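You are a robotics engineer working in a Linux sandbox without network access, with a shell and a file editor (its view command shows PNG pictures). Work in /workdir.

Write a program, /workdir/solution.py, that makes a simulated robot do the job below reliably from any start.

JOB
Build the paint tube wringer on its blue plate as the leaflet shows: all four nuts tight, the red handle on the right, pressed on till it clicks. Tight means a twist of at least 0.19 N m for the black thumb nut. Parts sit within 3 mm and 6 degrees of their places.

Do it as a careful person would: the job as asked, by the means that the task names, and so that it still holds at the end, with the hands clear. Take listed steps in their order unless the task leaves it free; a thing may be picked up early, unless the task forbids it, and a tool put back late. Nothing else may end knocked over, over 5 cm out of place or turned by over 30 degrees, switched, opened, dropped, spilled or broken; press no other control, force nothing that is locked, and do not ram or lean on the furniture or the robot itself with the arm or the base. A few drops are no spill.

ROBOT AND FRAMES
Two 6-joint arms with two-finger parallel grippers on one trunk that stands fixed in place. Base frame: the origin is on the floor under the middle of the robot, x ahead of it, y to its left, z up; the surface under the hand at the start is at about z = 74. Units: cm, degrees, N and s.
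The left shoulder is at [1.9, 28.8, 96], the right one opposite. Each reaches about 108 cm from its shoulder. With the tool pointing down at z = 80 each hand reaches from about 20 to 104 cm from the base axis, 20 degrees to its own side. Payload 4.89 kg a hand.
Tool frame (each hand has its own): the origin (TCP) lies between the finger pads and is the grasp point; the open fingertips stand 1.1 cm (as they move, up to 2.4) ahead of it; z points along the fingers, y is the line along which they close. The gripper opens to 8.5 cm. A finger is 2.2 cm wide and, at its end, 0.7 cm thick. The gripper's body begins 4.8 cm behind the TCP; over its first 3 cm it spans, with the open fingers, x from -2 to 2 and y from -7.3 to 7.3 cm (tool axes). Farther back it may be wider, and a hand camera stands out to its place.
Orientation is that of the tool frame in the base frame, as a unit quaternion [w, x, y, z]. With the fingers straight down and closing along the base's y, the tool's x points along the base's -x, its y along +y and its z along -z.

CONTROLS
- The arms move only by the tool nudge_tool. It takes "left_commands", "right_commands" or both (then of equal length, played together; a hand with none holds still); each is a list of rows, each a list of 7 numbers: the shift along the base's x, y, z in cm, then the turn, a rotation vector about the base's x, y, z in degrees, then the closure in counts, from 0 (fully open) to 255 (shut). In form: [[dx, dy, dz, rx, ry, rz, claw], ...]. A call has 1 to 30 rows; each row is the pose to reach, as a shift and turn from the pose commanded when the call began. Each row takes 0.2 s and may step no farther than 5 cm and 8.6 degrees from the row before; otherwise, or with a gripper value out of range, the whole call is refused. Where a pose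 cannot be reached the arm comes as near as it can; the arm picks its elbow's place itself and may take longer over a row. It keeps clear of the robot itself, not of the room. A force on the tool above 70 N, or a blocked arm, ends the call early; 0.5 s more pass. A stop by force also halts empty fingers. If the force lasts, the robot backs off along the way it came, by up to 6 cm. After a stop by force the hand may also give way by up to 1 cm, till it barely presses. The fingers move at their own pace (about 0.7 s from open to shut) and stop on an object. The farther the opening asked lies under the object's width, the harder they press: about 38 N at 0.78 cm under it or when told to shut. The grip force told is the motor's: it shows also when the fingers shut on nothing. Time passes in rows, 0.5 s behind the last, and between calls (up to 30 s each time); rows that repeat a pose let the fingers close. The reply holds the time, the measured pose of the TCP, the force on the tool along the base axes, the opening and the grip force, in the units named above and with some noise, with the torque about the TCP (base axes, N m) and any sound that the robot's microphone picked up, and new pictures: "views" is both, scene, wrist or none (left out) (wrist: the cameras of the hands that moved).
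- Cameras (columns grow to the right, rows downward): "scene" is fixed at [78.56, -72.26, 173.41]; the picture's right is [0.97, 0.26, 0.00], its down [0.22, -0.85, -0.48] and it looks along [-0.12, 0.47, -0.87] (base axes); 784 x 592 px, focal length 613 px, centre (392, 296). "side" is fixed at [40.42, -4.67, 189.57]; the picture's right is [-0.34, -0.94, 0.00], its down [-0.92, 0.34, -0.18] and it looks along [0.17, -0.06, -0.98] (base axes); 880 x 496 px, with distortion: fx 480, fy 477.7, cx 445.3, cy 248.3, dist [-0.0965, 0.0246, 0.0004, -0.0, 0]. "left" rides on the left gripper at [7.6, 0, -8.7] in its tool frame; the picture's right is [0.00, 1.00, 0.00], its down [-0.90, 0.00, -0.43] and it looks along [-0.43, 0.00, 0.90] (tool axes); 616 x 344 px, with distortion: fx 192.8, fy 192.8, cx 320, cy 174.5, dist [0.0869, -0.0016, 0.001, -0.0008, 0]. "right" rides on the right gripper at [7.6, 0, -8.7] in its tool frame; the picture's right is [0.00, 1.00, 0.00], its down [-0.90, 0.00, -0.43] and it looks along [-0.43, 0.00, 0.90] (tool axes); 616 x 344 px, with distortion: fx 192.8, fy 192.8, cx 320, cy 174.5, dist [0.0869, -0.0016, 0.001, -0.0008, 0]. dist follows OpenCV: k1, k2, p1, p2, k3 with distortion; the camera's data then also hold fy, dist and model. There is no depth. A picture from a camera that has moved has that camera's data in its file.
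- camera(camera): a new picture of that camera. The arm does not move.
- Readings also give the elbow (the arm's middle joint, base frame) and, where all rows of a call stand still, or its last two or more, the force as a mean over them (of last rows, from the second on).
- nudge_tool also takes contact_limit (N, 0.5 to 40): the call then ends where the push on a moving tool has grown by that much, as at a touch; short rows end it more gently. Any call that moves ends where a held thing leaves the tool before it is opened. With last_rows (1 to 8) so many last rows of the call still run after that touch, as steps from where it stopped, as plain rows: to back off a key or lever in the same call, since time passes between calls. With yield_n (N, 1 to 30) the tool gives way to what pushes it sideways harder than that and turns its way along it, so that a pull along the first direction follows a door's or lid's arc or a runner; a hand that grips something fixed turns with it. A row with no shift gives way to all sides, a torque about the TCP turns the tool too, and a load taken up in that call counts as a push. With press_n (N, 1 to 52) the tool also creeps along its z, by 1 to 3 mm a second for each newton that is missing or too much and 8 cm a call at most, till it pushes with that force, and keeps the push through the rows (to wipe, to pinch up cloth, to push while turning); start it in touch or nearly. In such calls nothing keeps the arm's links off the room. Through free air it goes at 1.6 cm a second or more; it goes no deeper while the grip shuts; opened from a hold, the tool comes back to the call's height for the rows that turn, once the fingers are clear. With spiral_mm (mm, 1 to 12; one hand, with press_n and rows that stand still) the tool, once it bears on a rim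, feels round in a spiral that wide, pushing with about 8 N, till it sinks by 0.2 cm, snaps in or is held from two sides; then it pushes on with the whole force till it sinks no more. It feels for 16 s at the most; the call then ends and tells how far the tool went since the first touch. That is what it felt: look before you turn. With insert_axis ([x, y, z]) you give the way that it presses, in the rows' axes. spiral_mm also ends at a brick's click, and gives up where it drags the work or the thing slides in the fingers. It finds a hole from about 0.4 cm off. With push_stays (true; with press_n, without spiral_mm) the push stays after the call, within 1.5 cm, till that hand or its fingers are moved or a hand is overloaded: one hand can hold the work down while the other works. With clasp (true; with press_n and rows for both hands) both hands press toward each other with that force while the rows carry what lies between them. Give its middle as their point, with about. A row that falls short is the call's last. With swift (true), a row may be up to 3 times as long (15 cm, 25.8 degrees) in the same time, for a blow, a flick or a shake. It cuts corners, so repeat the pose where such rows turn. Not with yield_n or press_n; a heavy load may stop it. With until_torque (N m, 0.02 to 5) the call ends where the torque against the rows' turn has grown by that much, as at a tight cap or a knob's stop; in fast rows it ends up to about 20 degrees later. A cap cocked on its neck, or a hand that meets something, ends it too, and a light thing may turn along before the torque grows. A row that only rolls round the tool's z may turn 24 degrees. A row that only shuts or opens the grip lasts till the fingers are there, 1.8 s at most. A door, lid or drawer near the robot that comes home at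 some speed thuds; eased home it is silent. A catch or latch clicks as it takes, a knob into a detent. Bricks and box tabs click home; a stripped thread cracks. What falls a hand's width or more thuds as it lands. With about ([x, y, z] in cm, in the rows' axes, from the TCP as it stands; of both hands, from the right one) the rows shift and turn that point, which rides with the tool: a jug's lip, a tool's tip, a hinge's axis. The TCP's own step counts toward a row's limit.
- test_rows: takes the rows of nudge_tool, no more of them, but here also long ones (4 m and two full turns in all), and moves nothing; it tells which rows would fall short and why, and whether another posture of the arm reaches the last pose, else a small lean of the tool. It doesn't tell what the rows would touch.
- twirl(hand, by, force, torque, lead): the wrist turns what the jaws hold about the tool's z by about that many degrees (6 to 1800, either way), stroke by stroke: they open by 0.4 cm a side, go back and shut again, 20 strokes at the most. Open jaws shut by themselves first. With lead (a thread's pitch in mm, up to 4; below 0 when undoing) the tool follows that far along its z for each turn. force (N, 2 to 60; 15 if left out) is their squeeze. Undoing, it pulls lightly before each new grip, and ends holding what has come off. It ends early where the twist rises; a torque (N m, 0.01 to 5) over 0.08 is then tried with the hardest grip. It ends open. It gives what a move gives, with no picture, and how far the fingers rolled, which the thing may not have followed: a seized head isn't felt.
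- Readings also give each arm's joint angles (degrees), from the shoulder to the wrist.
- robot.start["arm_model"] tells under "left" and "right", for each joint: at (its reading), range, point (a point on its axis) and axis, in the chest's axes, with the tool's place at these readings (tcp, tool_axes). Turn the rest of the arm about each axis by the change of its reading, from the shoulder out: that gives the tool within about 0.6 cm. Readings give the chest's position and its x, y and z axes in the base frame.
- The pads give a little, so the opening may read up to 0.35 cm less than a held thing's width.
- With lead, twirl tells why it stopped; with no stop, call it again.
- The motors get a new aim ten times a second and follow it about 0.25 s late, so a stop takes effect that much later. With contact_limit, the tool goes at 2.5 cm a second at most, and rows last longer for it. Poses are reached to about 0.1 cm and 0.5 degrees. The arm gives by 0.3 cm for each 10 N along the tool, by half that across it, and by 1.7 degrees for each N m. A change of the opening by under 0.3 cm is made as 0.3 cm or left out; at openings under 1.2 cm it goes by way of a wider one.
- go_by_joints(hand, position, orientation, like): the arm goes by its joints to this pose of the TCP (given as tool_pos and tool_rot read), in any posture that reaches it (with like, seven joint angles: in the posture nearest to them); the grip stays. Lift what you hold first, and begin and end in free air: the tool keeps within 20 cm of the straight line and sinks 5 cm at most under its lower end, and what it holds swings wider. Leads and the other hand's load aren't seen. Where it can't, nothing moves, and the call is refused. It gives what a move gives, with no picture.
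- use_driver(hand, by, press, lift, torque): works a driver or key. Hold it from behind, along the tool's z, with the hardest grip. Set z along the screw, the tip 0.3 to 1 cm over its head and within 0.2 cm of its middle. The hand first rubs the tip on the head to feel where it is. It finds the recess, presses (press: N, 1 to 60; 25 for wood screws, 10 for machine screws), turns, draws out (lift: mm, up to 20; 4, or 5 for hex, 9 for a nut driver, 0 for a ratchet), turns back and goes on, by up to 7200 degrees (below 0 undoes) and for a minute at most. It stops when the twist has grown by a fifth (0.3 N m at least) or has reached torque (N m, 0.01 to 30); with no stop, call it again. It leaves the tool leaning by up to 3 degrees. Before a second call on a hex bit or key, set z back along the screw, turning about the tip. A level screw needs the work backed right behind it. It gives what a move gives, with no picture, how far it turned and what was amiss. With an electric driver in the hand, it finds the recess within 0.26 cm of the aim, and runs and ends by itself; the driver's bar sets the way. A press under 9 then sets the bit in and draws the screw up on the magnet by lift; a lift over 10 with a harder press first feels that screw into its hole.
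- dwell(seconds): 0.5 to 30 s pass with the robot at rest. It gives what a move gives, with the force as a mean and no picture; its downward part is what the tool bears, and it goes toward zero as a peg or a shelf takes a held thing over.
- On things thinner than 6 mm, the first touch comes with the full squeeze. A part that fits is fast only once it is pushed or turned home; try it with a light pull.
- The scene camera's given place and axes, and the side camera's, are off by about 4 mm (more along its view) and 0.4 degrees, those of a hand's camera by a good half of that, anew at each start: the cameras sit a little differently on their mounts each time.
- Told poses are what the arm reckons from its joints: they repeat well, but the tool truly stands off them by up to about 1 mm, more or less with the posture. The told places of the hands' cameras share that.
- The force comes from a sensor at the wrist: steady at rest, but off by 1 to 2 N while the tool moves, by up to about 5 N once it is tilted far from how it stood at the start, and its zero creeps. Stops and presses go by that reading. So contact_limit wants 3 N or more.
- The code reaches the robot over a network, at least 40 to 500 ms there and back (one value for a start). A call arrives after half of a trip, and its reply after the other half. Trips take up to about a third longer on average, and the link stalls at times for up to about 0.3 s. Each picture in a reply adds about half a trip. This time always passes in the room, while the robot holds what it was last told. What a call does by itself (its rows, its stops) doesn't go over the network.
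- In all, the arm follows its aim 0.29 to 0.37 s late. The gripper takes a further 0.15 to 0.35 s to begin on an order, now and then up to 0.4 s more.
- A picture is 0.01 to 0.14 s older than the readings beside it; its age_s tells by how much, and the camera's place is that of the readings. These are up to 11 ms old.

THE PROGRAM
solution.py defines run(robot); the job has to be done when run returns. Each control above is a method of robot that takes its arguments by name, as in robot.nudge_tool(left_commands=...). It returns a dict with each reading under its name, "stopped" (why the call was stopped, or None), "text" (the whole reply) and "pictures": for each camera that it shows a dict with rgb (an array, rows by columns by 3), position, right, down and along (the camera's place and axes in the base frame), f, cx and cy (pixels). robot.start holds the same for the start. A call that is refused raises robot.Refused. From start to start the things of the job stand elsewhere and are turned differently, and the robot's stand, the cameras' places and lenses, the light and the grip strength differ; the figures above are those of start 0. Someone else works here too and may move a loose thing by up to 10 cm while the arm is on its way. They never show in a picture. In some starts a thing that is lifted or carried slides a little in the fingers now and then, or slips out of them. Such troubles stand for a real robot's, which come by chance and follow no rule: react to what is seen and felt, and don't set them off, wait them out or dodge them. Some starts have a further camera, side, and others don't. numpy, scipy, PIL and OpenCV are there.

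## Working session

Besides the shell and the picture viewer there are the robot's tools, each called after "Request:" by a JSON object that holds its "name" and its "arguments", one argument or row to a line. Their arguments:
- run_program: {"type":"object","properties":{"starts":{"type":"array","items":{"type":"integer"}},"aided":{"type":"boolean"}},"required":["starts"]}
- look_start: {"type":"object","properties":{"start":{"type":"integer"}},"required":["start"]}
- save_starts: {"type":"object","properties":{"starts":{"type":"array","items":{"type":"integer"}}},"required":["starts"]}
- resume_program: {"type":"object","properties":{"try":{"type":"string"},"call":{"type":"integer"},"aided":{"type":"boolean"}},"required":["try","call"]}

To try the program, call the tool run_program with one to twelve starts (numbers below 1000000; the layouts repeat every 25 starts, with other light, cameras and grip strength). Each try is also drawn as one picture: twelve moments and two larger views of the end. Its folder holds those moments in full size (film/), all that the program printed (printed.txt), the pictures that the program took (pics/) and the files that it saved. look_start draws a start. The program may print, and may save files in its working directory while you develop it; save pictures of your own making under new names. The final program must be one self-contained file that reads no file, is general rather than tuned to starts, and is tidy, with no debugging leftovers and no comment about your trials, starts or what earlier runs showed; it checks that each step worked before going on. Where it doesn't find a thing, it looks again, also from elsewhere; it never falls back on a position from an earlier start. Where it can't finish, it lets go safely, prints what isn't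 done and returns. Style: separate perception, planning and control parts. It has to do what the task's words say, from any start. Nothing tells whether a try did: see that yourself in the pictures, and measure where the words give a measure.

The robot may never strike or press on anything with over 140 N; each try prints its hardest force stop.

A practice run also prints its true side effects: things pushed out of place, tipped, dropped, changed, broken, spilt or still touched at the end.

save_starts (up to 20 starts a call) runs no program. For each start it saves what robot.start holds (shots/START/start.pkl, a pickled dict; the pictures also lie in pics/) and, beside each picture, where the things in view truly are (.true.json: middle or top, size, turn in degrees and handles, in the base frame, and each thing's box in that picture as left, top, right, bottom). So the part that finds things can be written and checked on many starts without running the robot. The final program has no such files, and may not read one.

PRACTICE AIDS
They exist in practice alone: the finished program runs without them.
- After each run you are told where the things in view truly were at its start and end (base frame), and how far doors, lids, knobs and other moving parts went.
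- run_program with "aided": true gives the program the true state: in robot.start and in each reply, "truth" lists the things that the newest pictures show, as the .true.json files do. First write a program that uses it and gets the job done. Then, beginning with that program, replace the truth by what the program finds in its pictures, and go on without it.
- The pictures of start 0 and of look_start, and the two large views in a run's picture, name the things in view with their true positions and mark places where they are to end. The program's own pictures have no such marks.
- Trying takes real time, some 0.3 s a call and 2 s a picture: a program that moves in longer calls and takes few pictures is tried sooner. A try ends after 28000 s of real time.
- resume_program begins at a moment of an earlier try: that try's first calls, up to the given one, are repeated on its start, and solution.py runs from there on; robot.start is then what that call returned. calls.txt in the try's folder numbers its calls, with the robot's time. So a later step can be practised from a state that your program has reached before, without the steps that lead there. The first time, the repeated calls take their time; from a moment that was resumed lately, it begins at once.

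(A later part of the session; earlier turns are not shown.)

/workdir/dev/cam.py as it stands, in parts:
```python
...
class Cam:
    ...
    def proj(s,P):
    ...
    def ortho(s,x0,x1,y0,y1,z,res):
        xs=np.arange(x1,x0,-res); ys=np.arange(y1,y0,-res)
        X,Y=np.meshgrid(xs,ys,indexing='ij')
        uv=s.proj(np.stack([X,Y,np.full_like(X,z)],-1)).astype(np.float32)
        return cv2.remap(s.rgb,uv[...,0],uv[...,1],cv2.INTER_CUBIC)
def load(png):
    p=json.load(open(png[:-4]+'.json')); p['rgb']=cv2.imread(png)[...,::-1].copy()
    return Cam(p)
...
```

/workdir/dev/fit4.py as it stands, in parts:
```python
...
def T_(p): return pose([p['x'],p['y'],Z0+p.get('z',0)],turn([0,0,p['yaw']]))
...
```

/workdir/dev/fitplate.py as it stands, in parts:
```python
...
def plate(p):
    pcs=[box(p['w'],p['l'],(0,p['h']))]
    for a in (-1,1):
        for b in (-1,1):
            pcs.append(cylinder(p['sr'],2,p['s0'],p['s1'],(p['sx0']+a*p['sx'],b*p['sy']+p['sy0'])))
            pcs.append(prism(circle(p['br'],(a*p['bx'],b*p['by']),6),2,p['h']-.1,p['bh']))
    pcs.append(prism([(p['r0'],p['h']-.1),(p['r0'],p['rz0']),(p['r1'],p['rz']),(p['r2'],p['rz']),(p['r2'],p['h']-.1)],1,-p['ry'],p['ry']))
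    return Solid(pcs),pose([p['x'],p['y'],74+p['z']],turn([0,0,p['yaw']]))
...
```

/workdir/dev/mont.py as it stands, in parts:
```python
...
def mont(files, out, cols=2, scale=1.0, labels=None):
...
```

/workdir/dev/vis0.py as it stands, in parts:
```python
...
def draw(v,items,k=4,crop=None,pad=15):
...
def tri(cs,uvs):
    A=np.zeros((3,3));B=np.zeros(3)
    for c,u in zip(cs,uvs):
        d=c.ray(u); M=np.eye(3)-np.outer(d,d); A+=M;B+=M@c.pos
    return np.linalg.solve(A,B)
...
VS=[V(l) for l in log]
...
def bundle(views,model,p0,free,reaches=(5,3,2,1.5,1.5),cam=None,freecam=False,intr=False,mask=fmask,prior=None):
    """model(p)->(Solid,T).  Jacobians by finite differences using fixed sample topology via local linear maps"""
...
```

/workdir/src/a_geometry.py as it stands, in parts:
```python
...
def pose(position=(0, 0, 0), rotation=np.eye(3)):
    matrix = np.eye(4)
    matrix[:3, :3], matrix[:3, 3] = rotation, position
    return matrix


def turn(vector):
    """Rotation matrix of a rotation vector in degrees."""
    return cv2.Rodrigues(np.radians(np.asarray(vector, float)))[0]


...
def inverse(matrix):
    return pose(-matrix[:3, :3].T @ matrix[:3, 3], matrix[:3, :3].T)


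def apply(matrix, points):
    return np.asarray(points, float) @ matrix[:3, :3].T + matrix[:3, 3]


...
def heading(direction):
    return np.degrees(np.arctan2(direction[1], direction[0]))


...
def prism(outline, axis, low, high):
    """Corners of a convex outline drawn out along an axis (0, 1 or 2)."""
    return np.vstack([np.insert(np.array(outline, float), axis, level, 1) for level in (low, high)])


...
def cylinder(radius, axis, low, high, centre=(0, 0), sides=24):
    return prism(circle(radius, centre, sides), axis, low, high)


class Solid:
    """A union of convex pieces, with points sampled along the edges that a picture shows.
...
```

View /workdir/v/a.png

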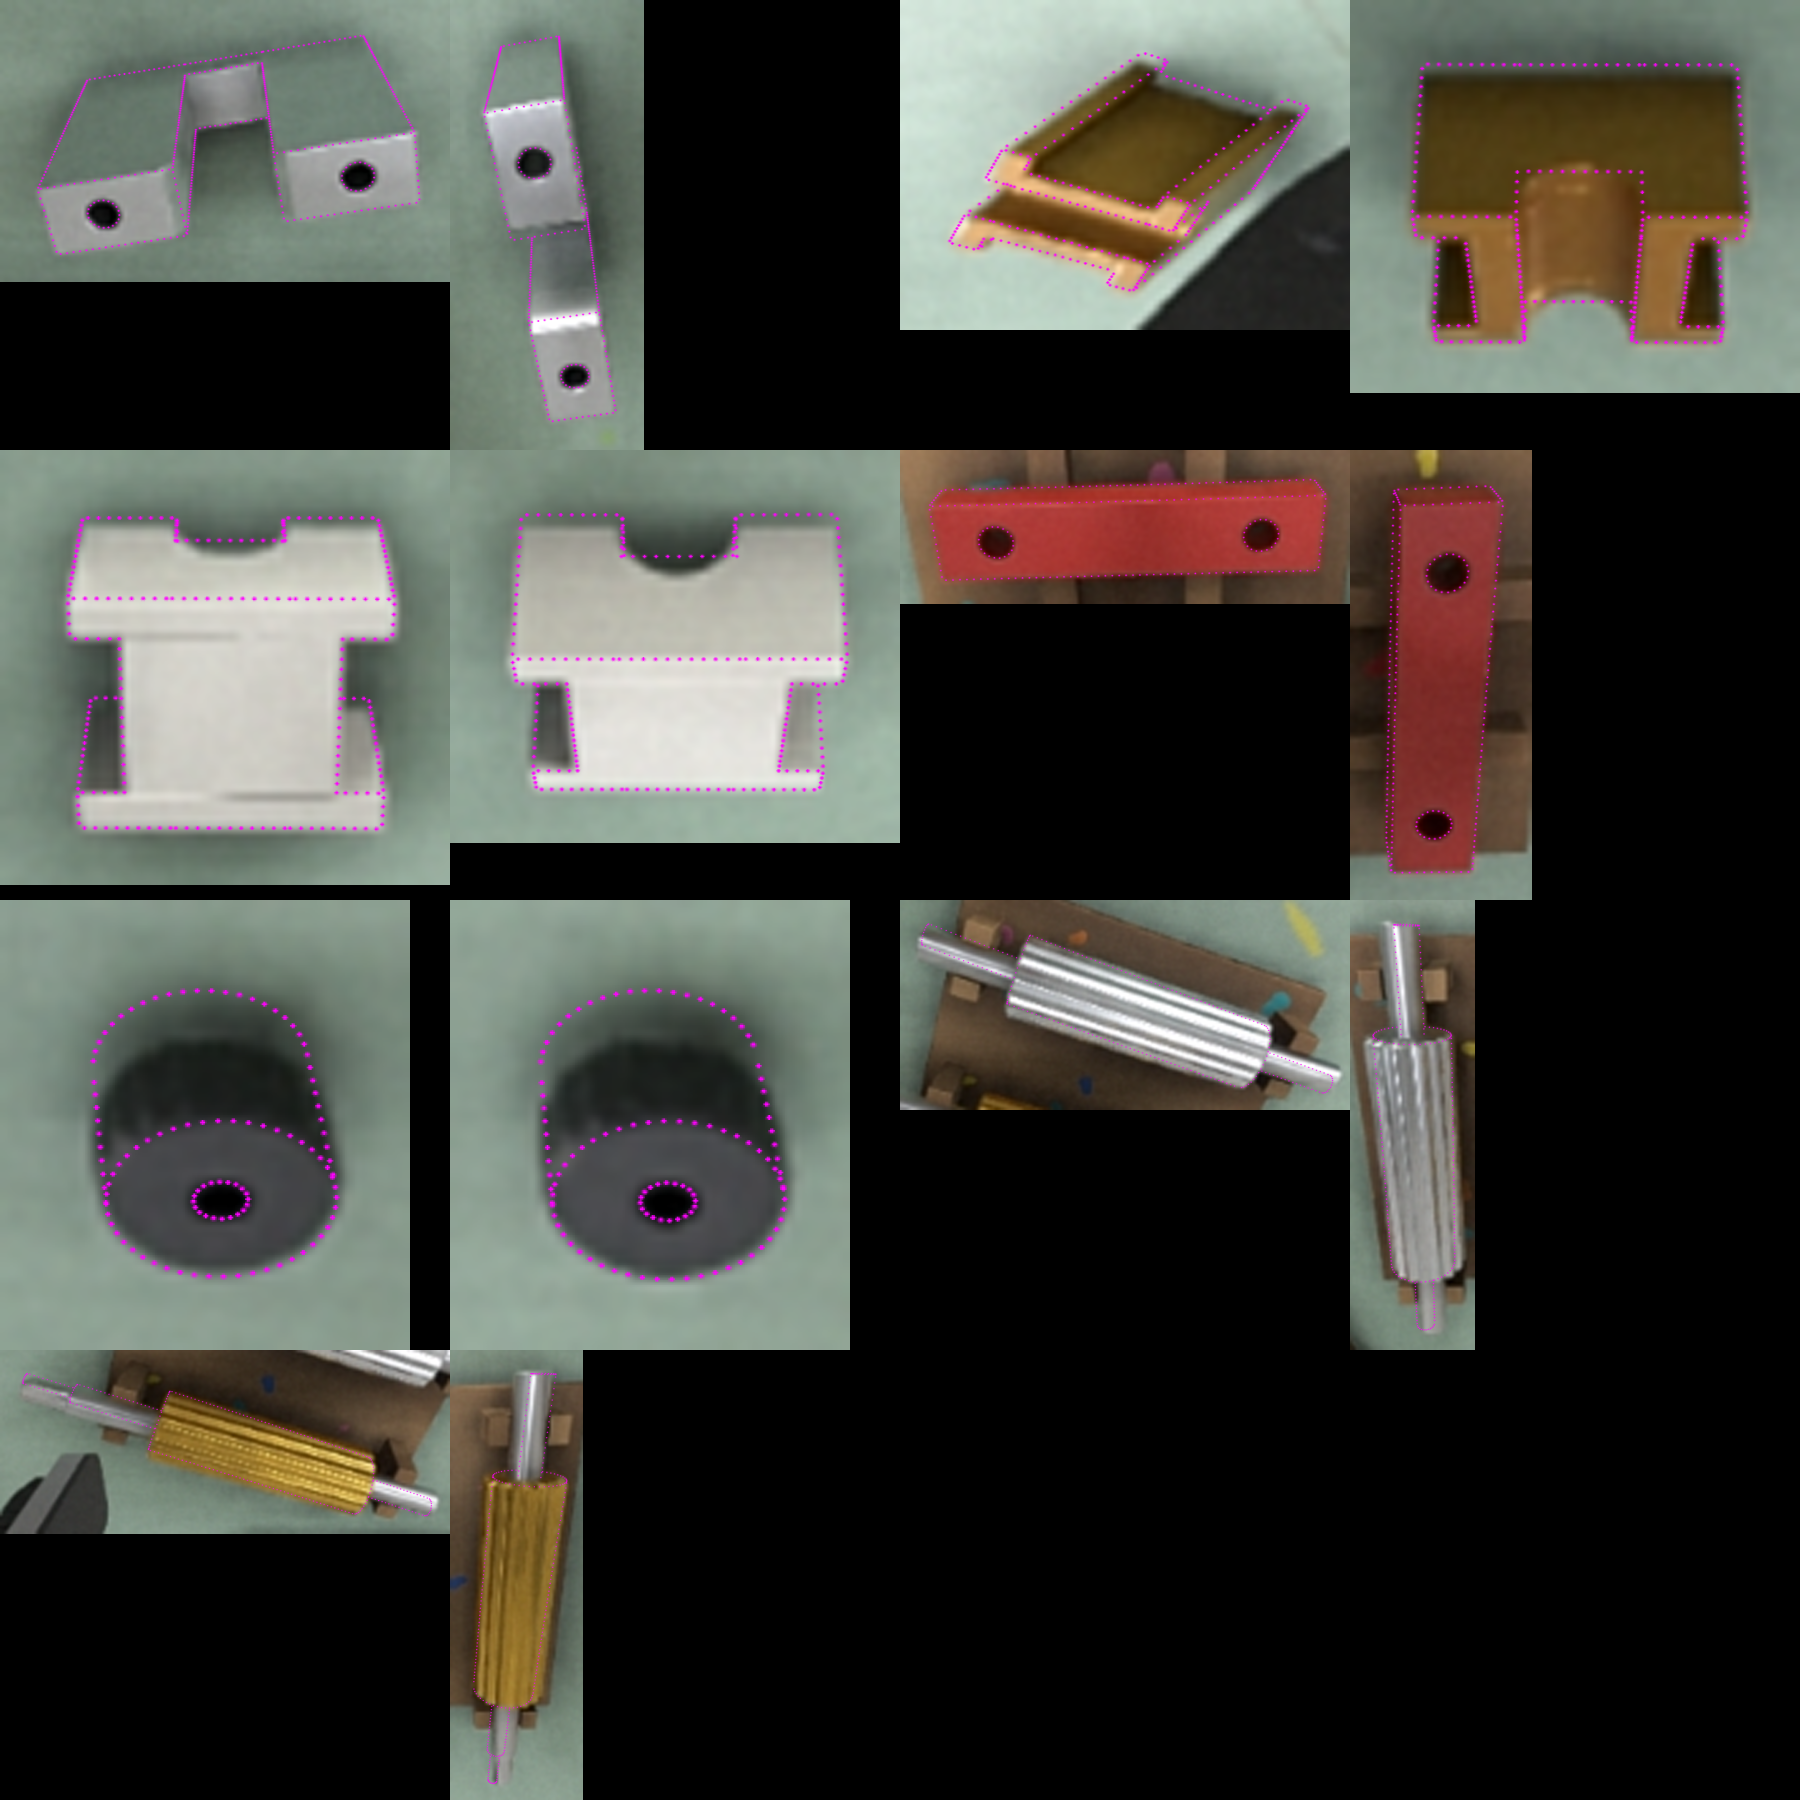

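View /workdir/v/b.png

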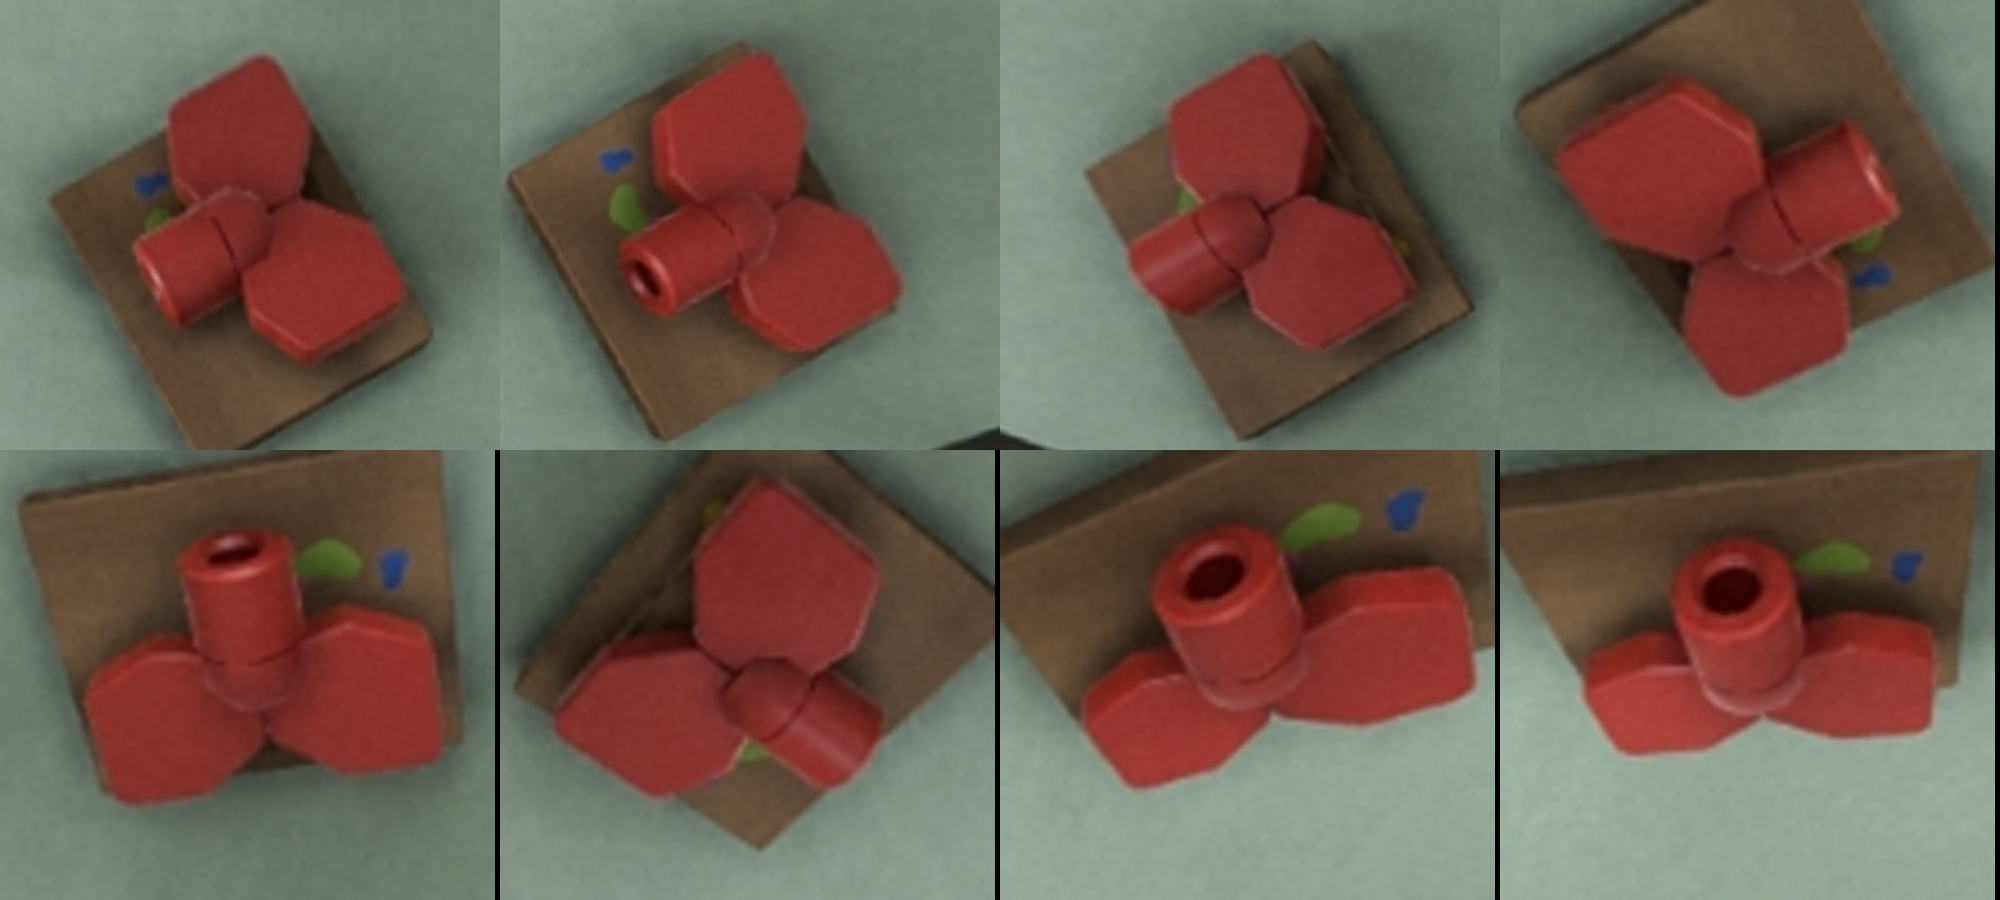

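```bash
cd /workdir/dev; cat > fit5.py <<'E'
from fit4 import *
import fit4
off={30:(268,144),31:(267,143),32:(267,144),33:(331,100),34:(270,115)}
org={30:(1500,0),31:(0,450),32:(500,450),33:(1000,450),34:(1500,450)}
def t(**k):
    ids=[int(a[1:]) for a in k]
    return tri([VS[i] for i in ids],[(np.array(u)-org[i]+.5)/4.5-.5+off[i] for i,u in zip(ids,k.values())])
h=t(v31=(235,548),v33=(1213,577),v34=(1731,590)); print('hole',h)
a=t(v30=(1738,397),v31=(440,765),v32=(556,718),v34=(1933,728)); b=t(v30=(1560,165),v31=(122,805),v32=(765,478),v34=(1622,755)); print(a,b)
yaw=heading(np.cross(a-b,Z)); print(yaw)
T=pose(h,turn([0,0,yaw])); 
for u in [(122,805),(210,795),(265,740),(345,775),(440,765),(432,640),(350,622),(90,705),(140,660)]:
    print(apply(inverse(T),VS[31].hit((np.array(u)-org[31]+.5)/4.5-.5+off[31],a[2])))
fit4.Z0=74
def handle(p):
    pcs=[np.vstack([cylinder(p['r'],0,p['h0'],0),cylinder(p['r2'],0,p['h1'],p['h0'])])]
    for s in(-1,1): pcs.append(prism([(p['x%d'%i],s*p['y%d'%i]) for i in range(6)],2,-p['t'],p['t']))
    return Solid(pcs,[((0,0,0),X,p['hr'])],spacing=.1),T_(p)
p=dict(x=h[0],y=h[1],z=h[2]-74,yaw=yaw,r=.85,h0=-2.0,h1=-2.6,r2=.4,t=.3,hr=.42,x0=-1.9,y0=0.0,x1=-1.5,y1=1.8,x2=-2.0,y2=3.0,x3=-4.3,y3=3.0,x4=-4.2,y4=1.5,x5=-3.2,y5=0.0)
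vs=VS[29:35]
p,_=bundle(vs,handle,p,[k for k in p if k not in('y0','y5','x0','r2','h1','h0')],cam=cam,reaches=(5,4,3,3,2,2,1.5))
S,T=handle(p); ims=[]
for i in (30,31,32,34):
    im=draw(VS[i],[(S,T)],6,pad=8); f=450/max(im.shape); ims.append(cv2.resize(im,None,fx=f,fy=f,interpolation=cv2.INTER_AREA))
for i in (25,26,36,35):
    u=VS[i].proj([73.9,-46.4,75.1]).astype(int); ims.append(cv2.resize(VS[i].rgb[max(0,u[1]-35):u[1]+35,max(0,u[0]-35):u[0]+35,::-1].astype(float)*1.8,None,fx=6,fy=6,interpolation=cv2.INTER_CUBIC).clip(0,255).astype(np.uint8))
mont(ims,'/workdir/v/a.png',4)
def nut(p): return Solid([cylinder(p['r'],2,p['h0'],p['h'],sides=48)],[((0,0,p['h']),Z,p['hr'])]),T_(p)
bundle(VS[38:41],nut,dict(x=56.07,y=-37.74,yaw=0,r=1.2,h=1.3,h0=.5,hr=.28),['x','y','r','h','h0','hr'],cam=cam,reaches=(2,2,1.5,1.5))
E
python3 fit5.py | grep -v ^mad
```

```text
hole [ 89.426 -48.928  75.949]
[ 94.032 -51.331  76.054] [ 89.203 -54.14   76.103]
-59.81540950465612
[ 4.454 -2.817  0.105]
[ 4.519 -1.243  0.105]
[ 3.543 -0.097  0.105]
[4.503 1.153 0.105]
[4.567 2.789 0.105]
[2.094 2.869 0.105]
[1.542 1.615 0.105]
[ 2.33  -2.861  0.105]
[ 1.635 -1.847  0.105]
{'x': 89.486, 'y': -49.092, 'z': 1.849, 'yaw': -60.01, 'r': 0.876, 'h0': -2.0, 'h1': -2.6, 'r2': 0.4, 't': 0.049, 'hr': 0.879, 'x0': -1.9, 'y0': 0.0, 'x1': -1.577, 'y1': 1.122, 'x2': -1.566, 'y2': 3.297, 'x3': -3.998, 'y3': 2.931, 'x4': -3.459, 'y4': 1.896, 'x5': -2.581, 'y5': 0.0} 
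{'x': 55.945, 'y': -37.756, 'yaw': 0.0, 'r': 1.159, 'h': 1.234, 'h0': 0.373, 'hr': 0.275} 
```

View /workdir/v/a.png

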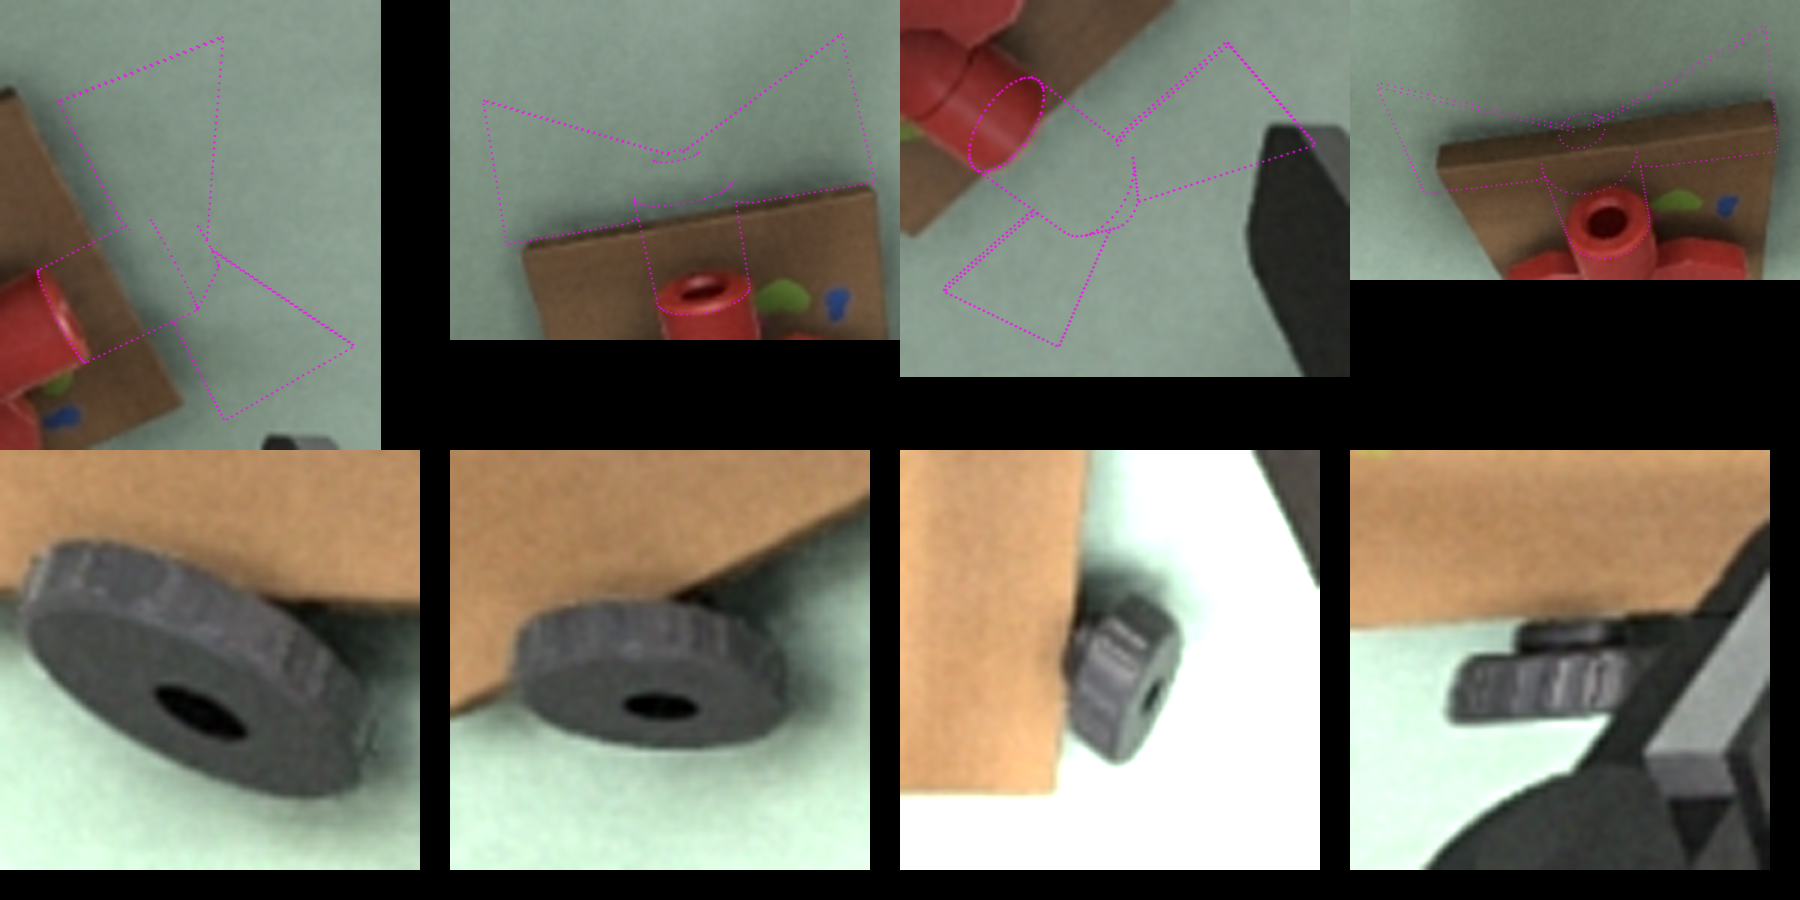

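```bash
cd /workdir/dev; sed -i "s/yaw=yaw,r=.85,h0=-2.0,h1=-2.6,r2=.4,t=.3,hr=.42,x0=.*y5=0.0)/yaw=yaw+180,r=.85,h0=-2.0,h1=-2.6,r2=.4,t=.25,hr=.42,x0=-2.2,y0=0.0,x1=-1.6,y1=1.7,x2=-2.2,y2=2.87,x3=-4.5,y3=2.82,x4=-4.5,y4=1.2,x5=-3.5,y5=0.0)/" fit5.py; sed -i 's/z=h\[2\]-74/z=h[2]-74.1/' fit5.py; python3 fit5.py | tail -4 | head -2
```

```text
mad [0.236 0.34  0.316 0.384 0.359 0.293] cost 58.8 1779
{'x': 89.494, 'y': -49.107, 'z': 1.773, 'yaw': 120.249, 'r': 0.923, 'h0': -2.0, 'h1': -2.6, 'r2': 0.4, 't': 0.322, 'hr': 0.413, 'x0': -2.2, 'y0': 0.0, 'x1': -1.218, 'y1': 1.477, 'x2': -1.898, 'y2': 2.884, 'x3': -4.241, 'y3': 2.859, 'x4': -4.297, 'y4': 1.279, 'x5': -3.299, 'y5': 0.0} 
```

View /workdir/v/a.png

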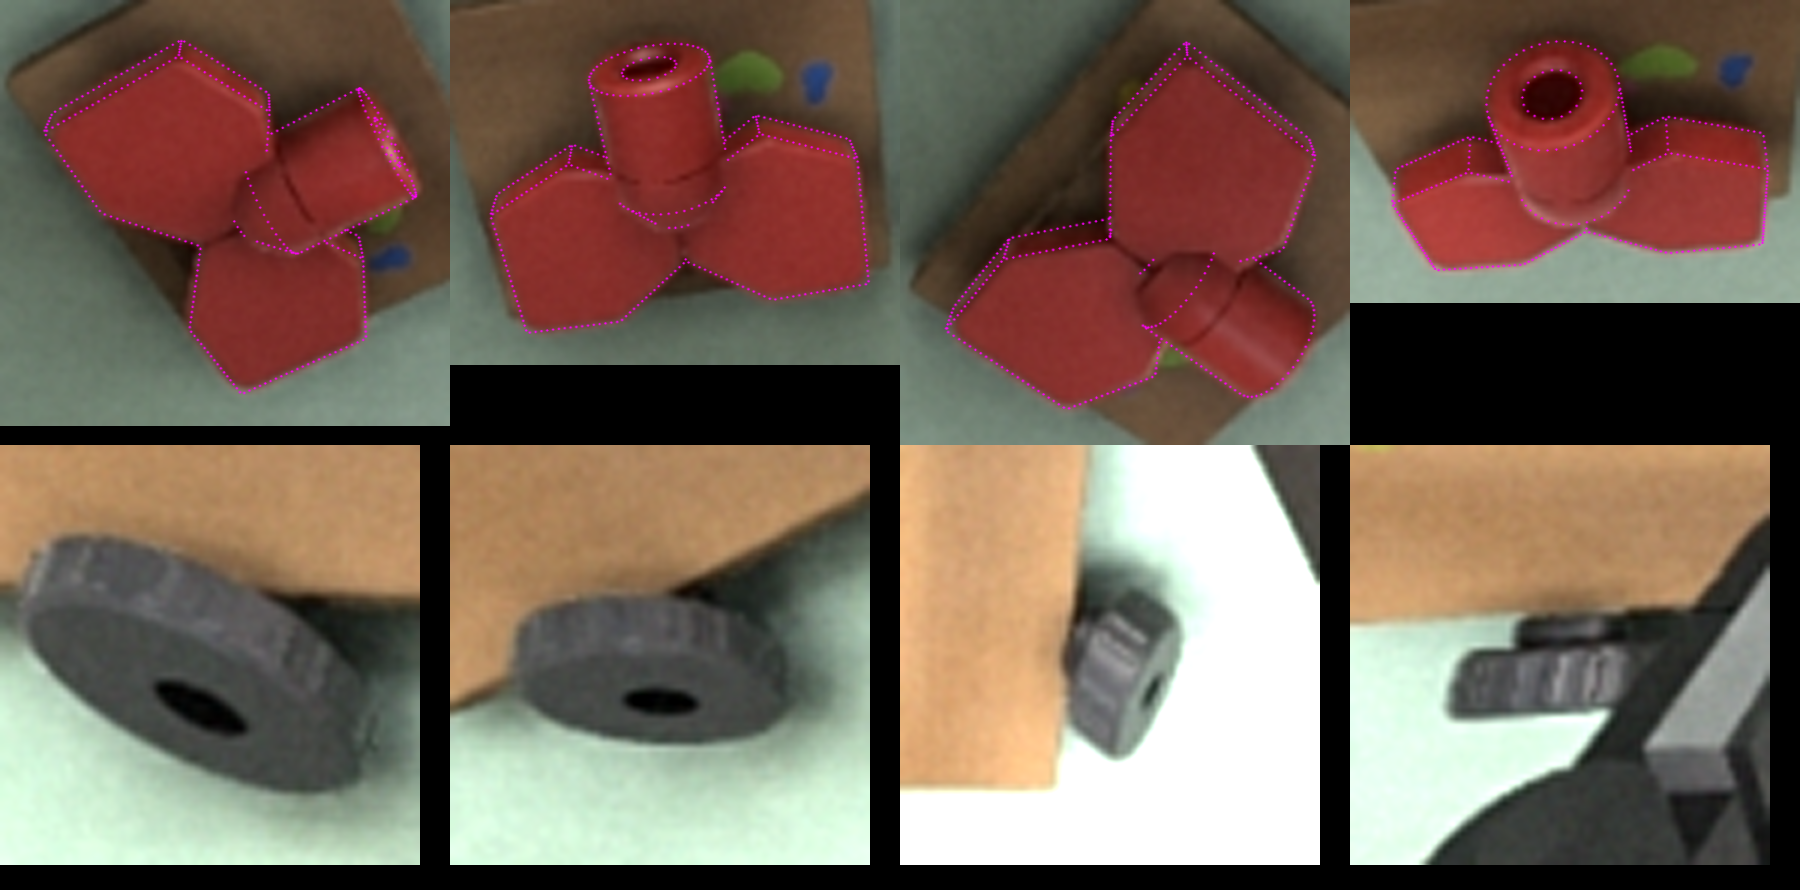

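```bash
cd /workdir
python3 - <<'E'
import sys; sys.path.insert(0,'/workdir/dev')
from cam import *; import glob
for s in range(25):
    T={}
    for f in glob.glob(f'shots/{s}/pics/*.true.json'):
        for t in json.load(open(f))['things']: T[(t['name'],tuple(t['centre']))]=t
    c=load(f'shots/{s}/pics/000_side.png'); o=c.ortho(35,120,-80,45,74.8,0.2).astype(float)
    m=((o[...,2]>o[...,0]*1.25)&(o[...,2]>o[...,1]*1.02)&(o.sum(-1)<420)).astype(np.uint8)
    m=cv2.morphologyEx(m,cv2.MORPH_OPEN,np.ones((5,5)))
    n,l,st,ce=cv2.connectedComponentsWithStats(m); k=[i for i in range(1,n) if 1500<st[i,4]<6000 and st[i,2]>60]
    k=k[0] if k else 0; px=120-0.2*(st[k,1]+st[k,3]/2); py=45-0.2*(st[k,0]+st[k,2]/2)
    dl=lambda x,y:np.hypot(x-6,y-42); dr=lambda x,y:np.hypot(x-6,y+42)
    out=[]
    for (n,c),t in T.items():
        if dr(*c[:2])>88: out.append('%s%s L%d R%d'%(n[:3],tuple(round(v) for v in c[:2]),dl(*c[:2]),dr(*c[:2])))
    tl=[t['tilt'] for t in T.values() if 'nut' in t['name'] and t['tilt']]
    P=np.array([k[1][:2] for k in T if 'roller' not in k[0] and 'bar' not in k[0]]); D=np.linalg.norm(P[:,None]-P,axis=-1)+np.eye(len(P))*99
    print(s,'plate %.0f %.0f L%d R%d'%(px,py,dl(px+1,py-5),dr(px+1,py+5)),'min %.1f'%D.min(),tl,'|',' '.join(out))
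E
```

```text
0 plate 78 -18 L97 R78 min 8.2 [46] | wri(85, -1) L90 R89 bla(88, 16) L85 R100 whi(76, 18) L74 R92
1 plate 78 -18 L97 R78 min 7.6 [] | wri(76, 12) L75 R88 whi(68, 25) L64 R91 wri(89, 30) L84 R110 bro(76, 21) L72 R94
2 plate 78 -18 L97 R78 min 5.6 [] | 
3 plate 78 -18 L97 R78 min 5.3 [55] | wri(95, -23) L110 R91 bro(95, -12) L104 R93 whi(89, 15) L87 R100 bro(87, -4) L93 R89 whi(99, 12) L98 R107 gol(94, -43) L122 R88
4 plate 78 -18 L97 R78 min 4.8 [] | wri(95, -7) L101 R95 whi(96, 7) L96 R102 wri(86, 2) L88 R91 bla(83, 18) L80 R97 gol(95, -36) L118 R89
5 plate 78 -18 L97 R78 min 5.4 [16, 46] | wri(92, 18) L89 R105 whi(73, 16) L72 R88
6 plate 78 -18 L97 R78 min 5.6 [] | whi(73, 27) L68 R96 bro(82, 7) L83 R89
7 plate 78 -18 L97 R78 min 6.2 [17] | 
8 plate 78 -18 L97 R78 min 5.2 [] | wri(79, 7) L80 R88
9 plate 78 -18 L97 R78 min 6.6 [] | wri(80, 16) L78 R94 whi(85, 28) L80 R105
10 plate 78 -18 L97 R78 min 4.5 [] | bro(79, 20) L76 R95 bla(92, 23) L87 R107 whi(78, 34) L72 R104 wri(81, 12) L80 R92
11 plate 78 -18 L97 R78 min 6.1 [] | 
12 plate 78 -18 L97 R78 min 5.5 [] | wri(91, 13) L90 R101 bla(86, -2) L90 R89 whi(79, 8) L80 R88
13 plate 78 -18 L97 R78 min 5.5 [] | wri(79, 15) L77 R92 bro(85, 9) L86 R94 whi(86, 2) L89 R90 bro(92, 27) L86 R110 bla(75, 31) L69 R100
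14 plate 78 -18 L97 R78 min 7.8 [] | bla(67, 28) L62 R92 wri(92, 21) L89 R107
15 plate 78 -18 L97 R78 min 4.8 [48] | bro(73, 25) L68 R94 whi(86, 13) L84 R96 bla(86, -1) L90 R89
16 plate 78 -18 L97 R78 min 5.4 [] | 
17 plate 78 -18 L97 R78 min 5.7 [] | bro(84, 7) L85 R92 whi(67, 27) L62 R92
18 plate 78 -18 L97 R78 min 5.6 [] | bro(90, -12) L99 R89 wri(89, -1) L93 R92 whi(87, 13) L86 R98
19 plate 78 -18 L97 R78 min 6.7 [51] | bro(80, 10) L80 R90 bla(77, 30) L72 R101 bro(87, 9) L87 R95 bla(89, 2) L92 R94
20 plate 78 -18 L97 R78 min 7.2 [] | 
21 plate 78 -18 L97 R78 min 5.3 [] | bro(88, 13) L86 R98 wri(96, 10) L95 R103
22 plate 78 -18 L97 R78 min 6.7 [] | bro(87, 7) L88 R94 bla(83, 19) L80 R98 whi(107, 13) L104 R114
23 plate 78 -18 L97 R78 min 7.0 [] | wri(103, 12) L101 R110 whi(94, -21) L108 R90 whi(93, 18) L90 R105 gol(95, -44) L124 R89
24 plate 78 -18 L97 R78 min 3.8 [] | whi(91, -10) L99 R90 wri(92, -22) L107 R88 whi(79, 16) L77 R93
```

```bash
cd /workdir; python3 - <<'E'
import sys; sys.path.insert(0,'/workdir/dev')
from cam import *; from mont import mont
np.set_printoptions(precision=2,suppress=True,linewidth=170)
import collections
F=collections.defaultdict(list); tabs=[]
for s in range(25):
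  for cam in ('left','right'):
    c=load(f'shots/{s}/pics/000_{cam}.png'); im=cv2.GaussianBlur(c.rgb.astype(np.float32),(0,0),.7)
    lg=np.log(im+6); a=lg[...,0]-lg[...,1]; b=lg[...,2]-lg[...,1]; L=lg.mean(-1)
    g=(a+b<-.12)&(a<-.03)&(b<0.02)&(im[...,1]>80)
    t=np.array([np.median(x[g]) for x in (a,b,L)]); tabs.append([*t,*np.median(im[g],0),a[g].std(),b[g].std()])
    for th in json.load(open(f'shots/{s}/pics/000_{cam}.true.json'))['things']:
        p=np.array(th['centre'],float); 
        if 'cheek' in th['name']: y=np.radians(th['yaw']+90); p+=[1.6*np.cos(y),1.6*np.sin(y),3.15]
        if 'nut' in th['name']: p+=[-.5,.4,.5]
        u=c.proj(p).round().astype(int)
        if 5<u[0]<610 and 5<u[1]<200 and np.linalg.norm(p-c.pos)<52: F[th['name']].append([a[u[1],u[0]]-t[0],b[u[1],u[0]]-t[1],L[u[1],u[0]]-t[2]])
        if 'bar' in th['name']:
            u=c.proj(p+[0,-7.5,-1.3]).round().astype(int)
            if 5<u[0]<610 and 5<u[1]<200: F['wood'].append([a[u[1],u[0]]-t[0],b[u[1],u[0]]-t[1],L[u[1],u[0]]-t[2]])
print('table',np.percentile(tabs,[0,10,50,90,100],axis=0))
for k,v in F.items(): print(k,len(v),np.percentile(v,[3,15,50,85,97],axis=0).T.tolist().__repr__()[:0],*[x for x in np.percentile(v,[3,15,50,85,97],axis=0).T])
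i=np.argsort([t[4] for t in tabs]); j=np.argsort([t[0]-t[1] for t in tabs])
mont([f'shots/{k//2}/pics/000_{("left","right")[k%2]}.png' for k in (i[0],i[1],i[-1],i[-2],j[0],j[-1])],'v/a.png',3,1)
E
```

```text
table [[ -0.2   -0.16   4.89 118.14 139.47 124.73   0.01   0.01]
 [ -0.15  -0.14   5.04 141.31 161.57 141.54   0.01   0.01]
 [ -0.12  -0.11   5.15 156.96 178.8  158.22   0.02   0.01]
 [ -0.09  -0.08   5.24 174.   199.17 176.91   0.02   0.02]
 [ -0.07  -0.05   5.34 192.04 219.92 199.14   0.03   0.03]]
bronze bearing block 23  [0.36 0.4  0.47 0.53 0.55] [-0.92 -0.84 -0.71 -0.58 -0.51] [-0.9  -0.79 -0.54 -0.38 -0.25]
white bearing block 26  [0.1  0.11 0.13 0.13 0.14] [0.06 0.06 0.07 0.1  0.11] [0.22 0.29 0.34 0.39 0.42]
wood 73  [0.27 0.34 0.36 1.   1.16] [-0.25 -0.24 -0.2  -0.04 -0.  ] [-0.9  -0.68 -0.57 -0.47 -0.37]
black thumb nut 75  [0.05 0.08 0.11 0.15 0.2 ] [0.03 0.07 0.09 0.11 0.13] [-1.08 -0.93 -0.8  -0.63 -0.56]
wringer cheek 25  [0.07 0.08 0.11 0.12 0.12] [0.06 0.08 0.09 0.1  0.12] [-0.04  0.01  0.12  0.32  0.4 ]
black spacer block 26  [0.06 0.08 0.11 0.12 0.12] [0.05 0.08 0.11 0.12 0.13] [-1.39 -1.22 -1.01 -0.91 -0.8 ]
red bridge bar 32  [0.68 0.9  0.96 1.04 1.13] [0.01 0.02 0.04 0.07 0.08] [-0.65 -0.52 -0.49 -0.43 -0.2 ]
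silver roller 3  [0.11 0.11 0.11 0.12 0.12] [0.08 0.08 0.09 0.09 0.1 ] [0.02 0.06 0.17 0.18 0.18]
gold roller 1  [0.3 0.3 0.3 0.3 0.3] [-0.74 -0.74 -0.74 -0.74 -0.74] [-0.2 -0.2 -0.2 -0.2 -0.2]
```

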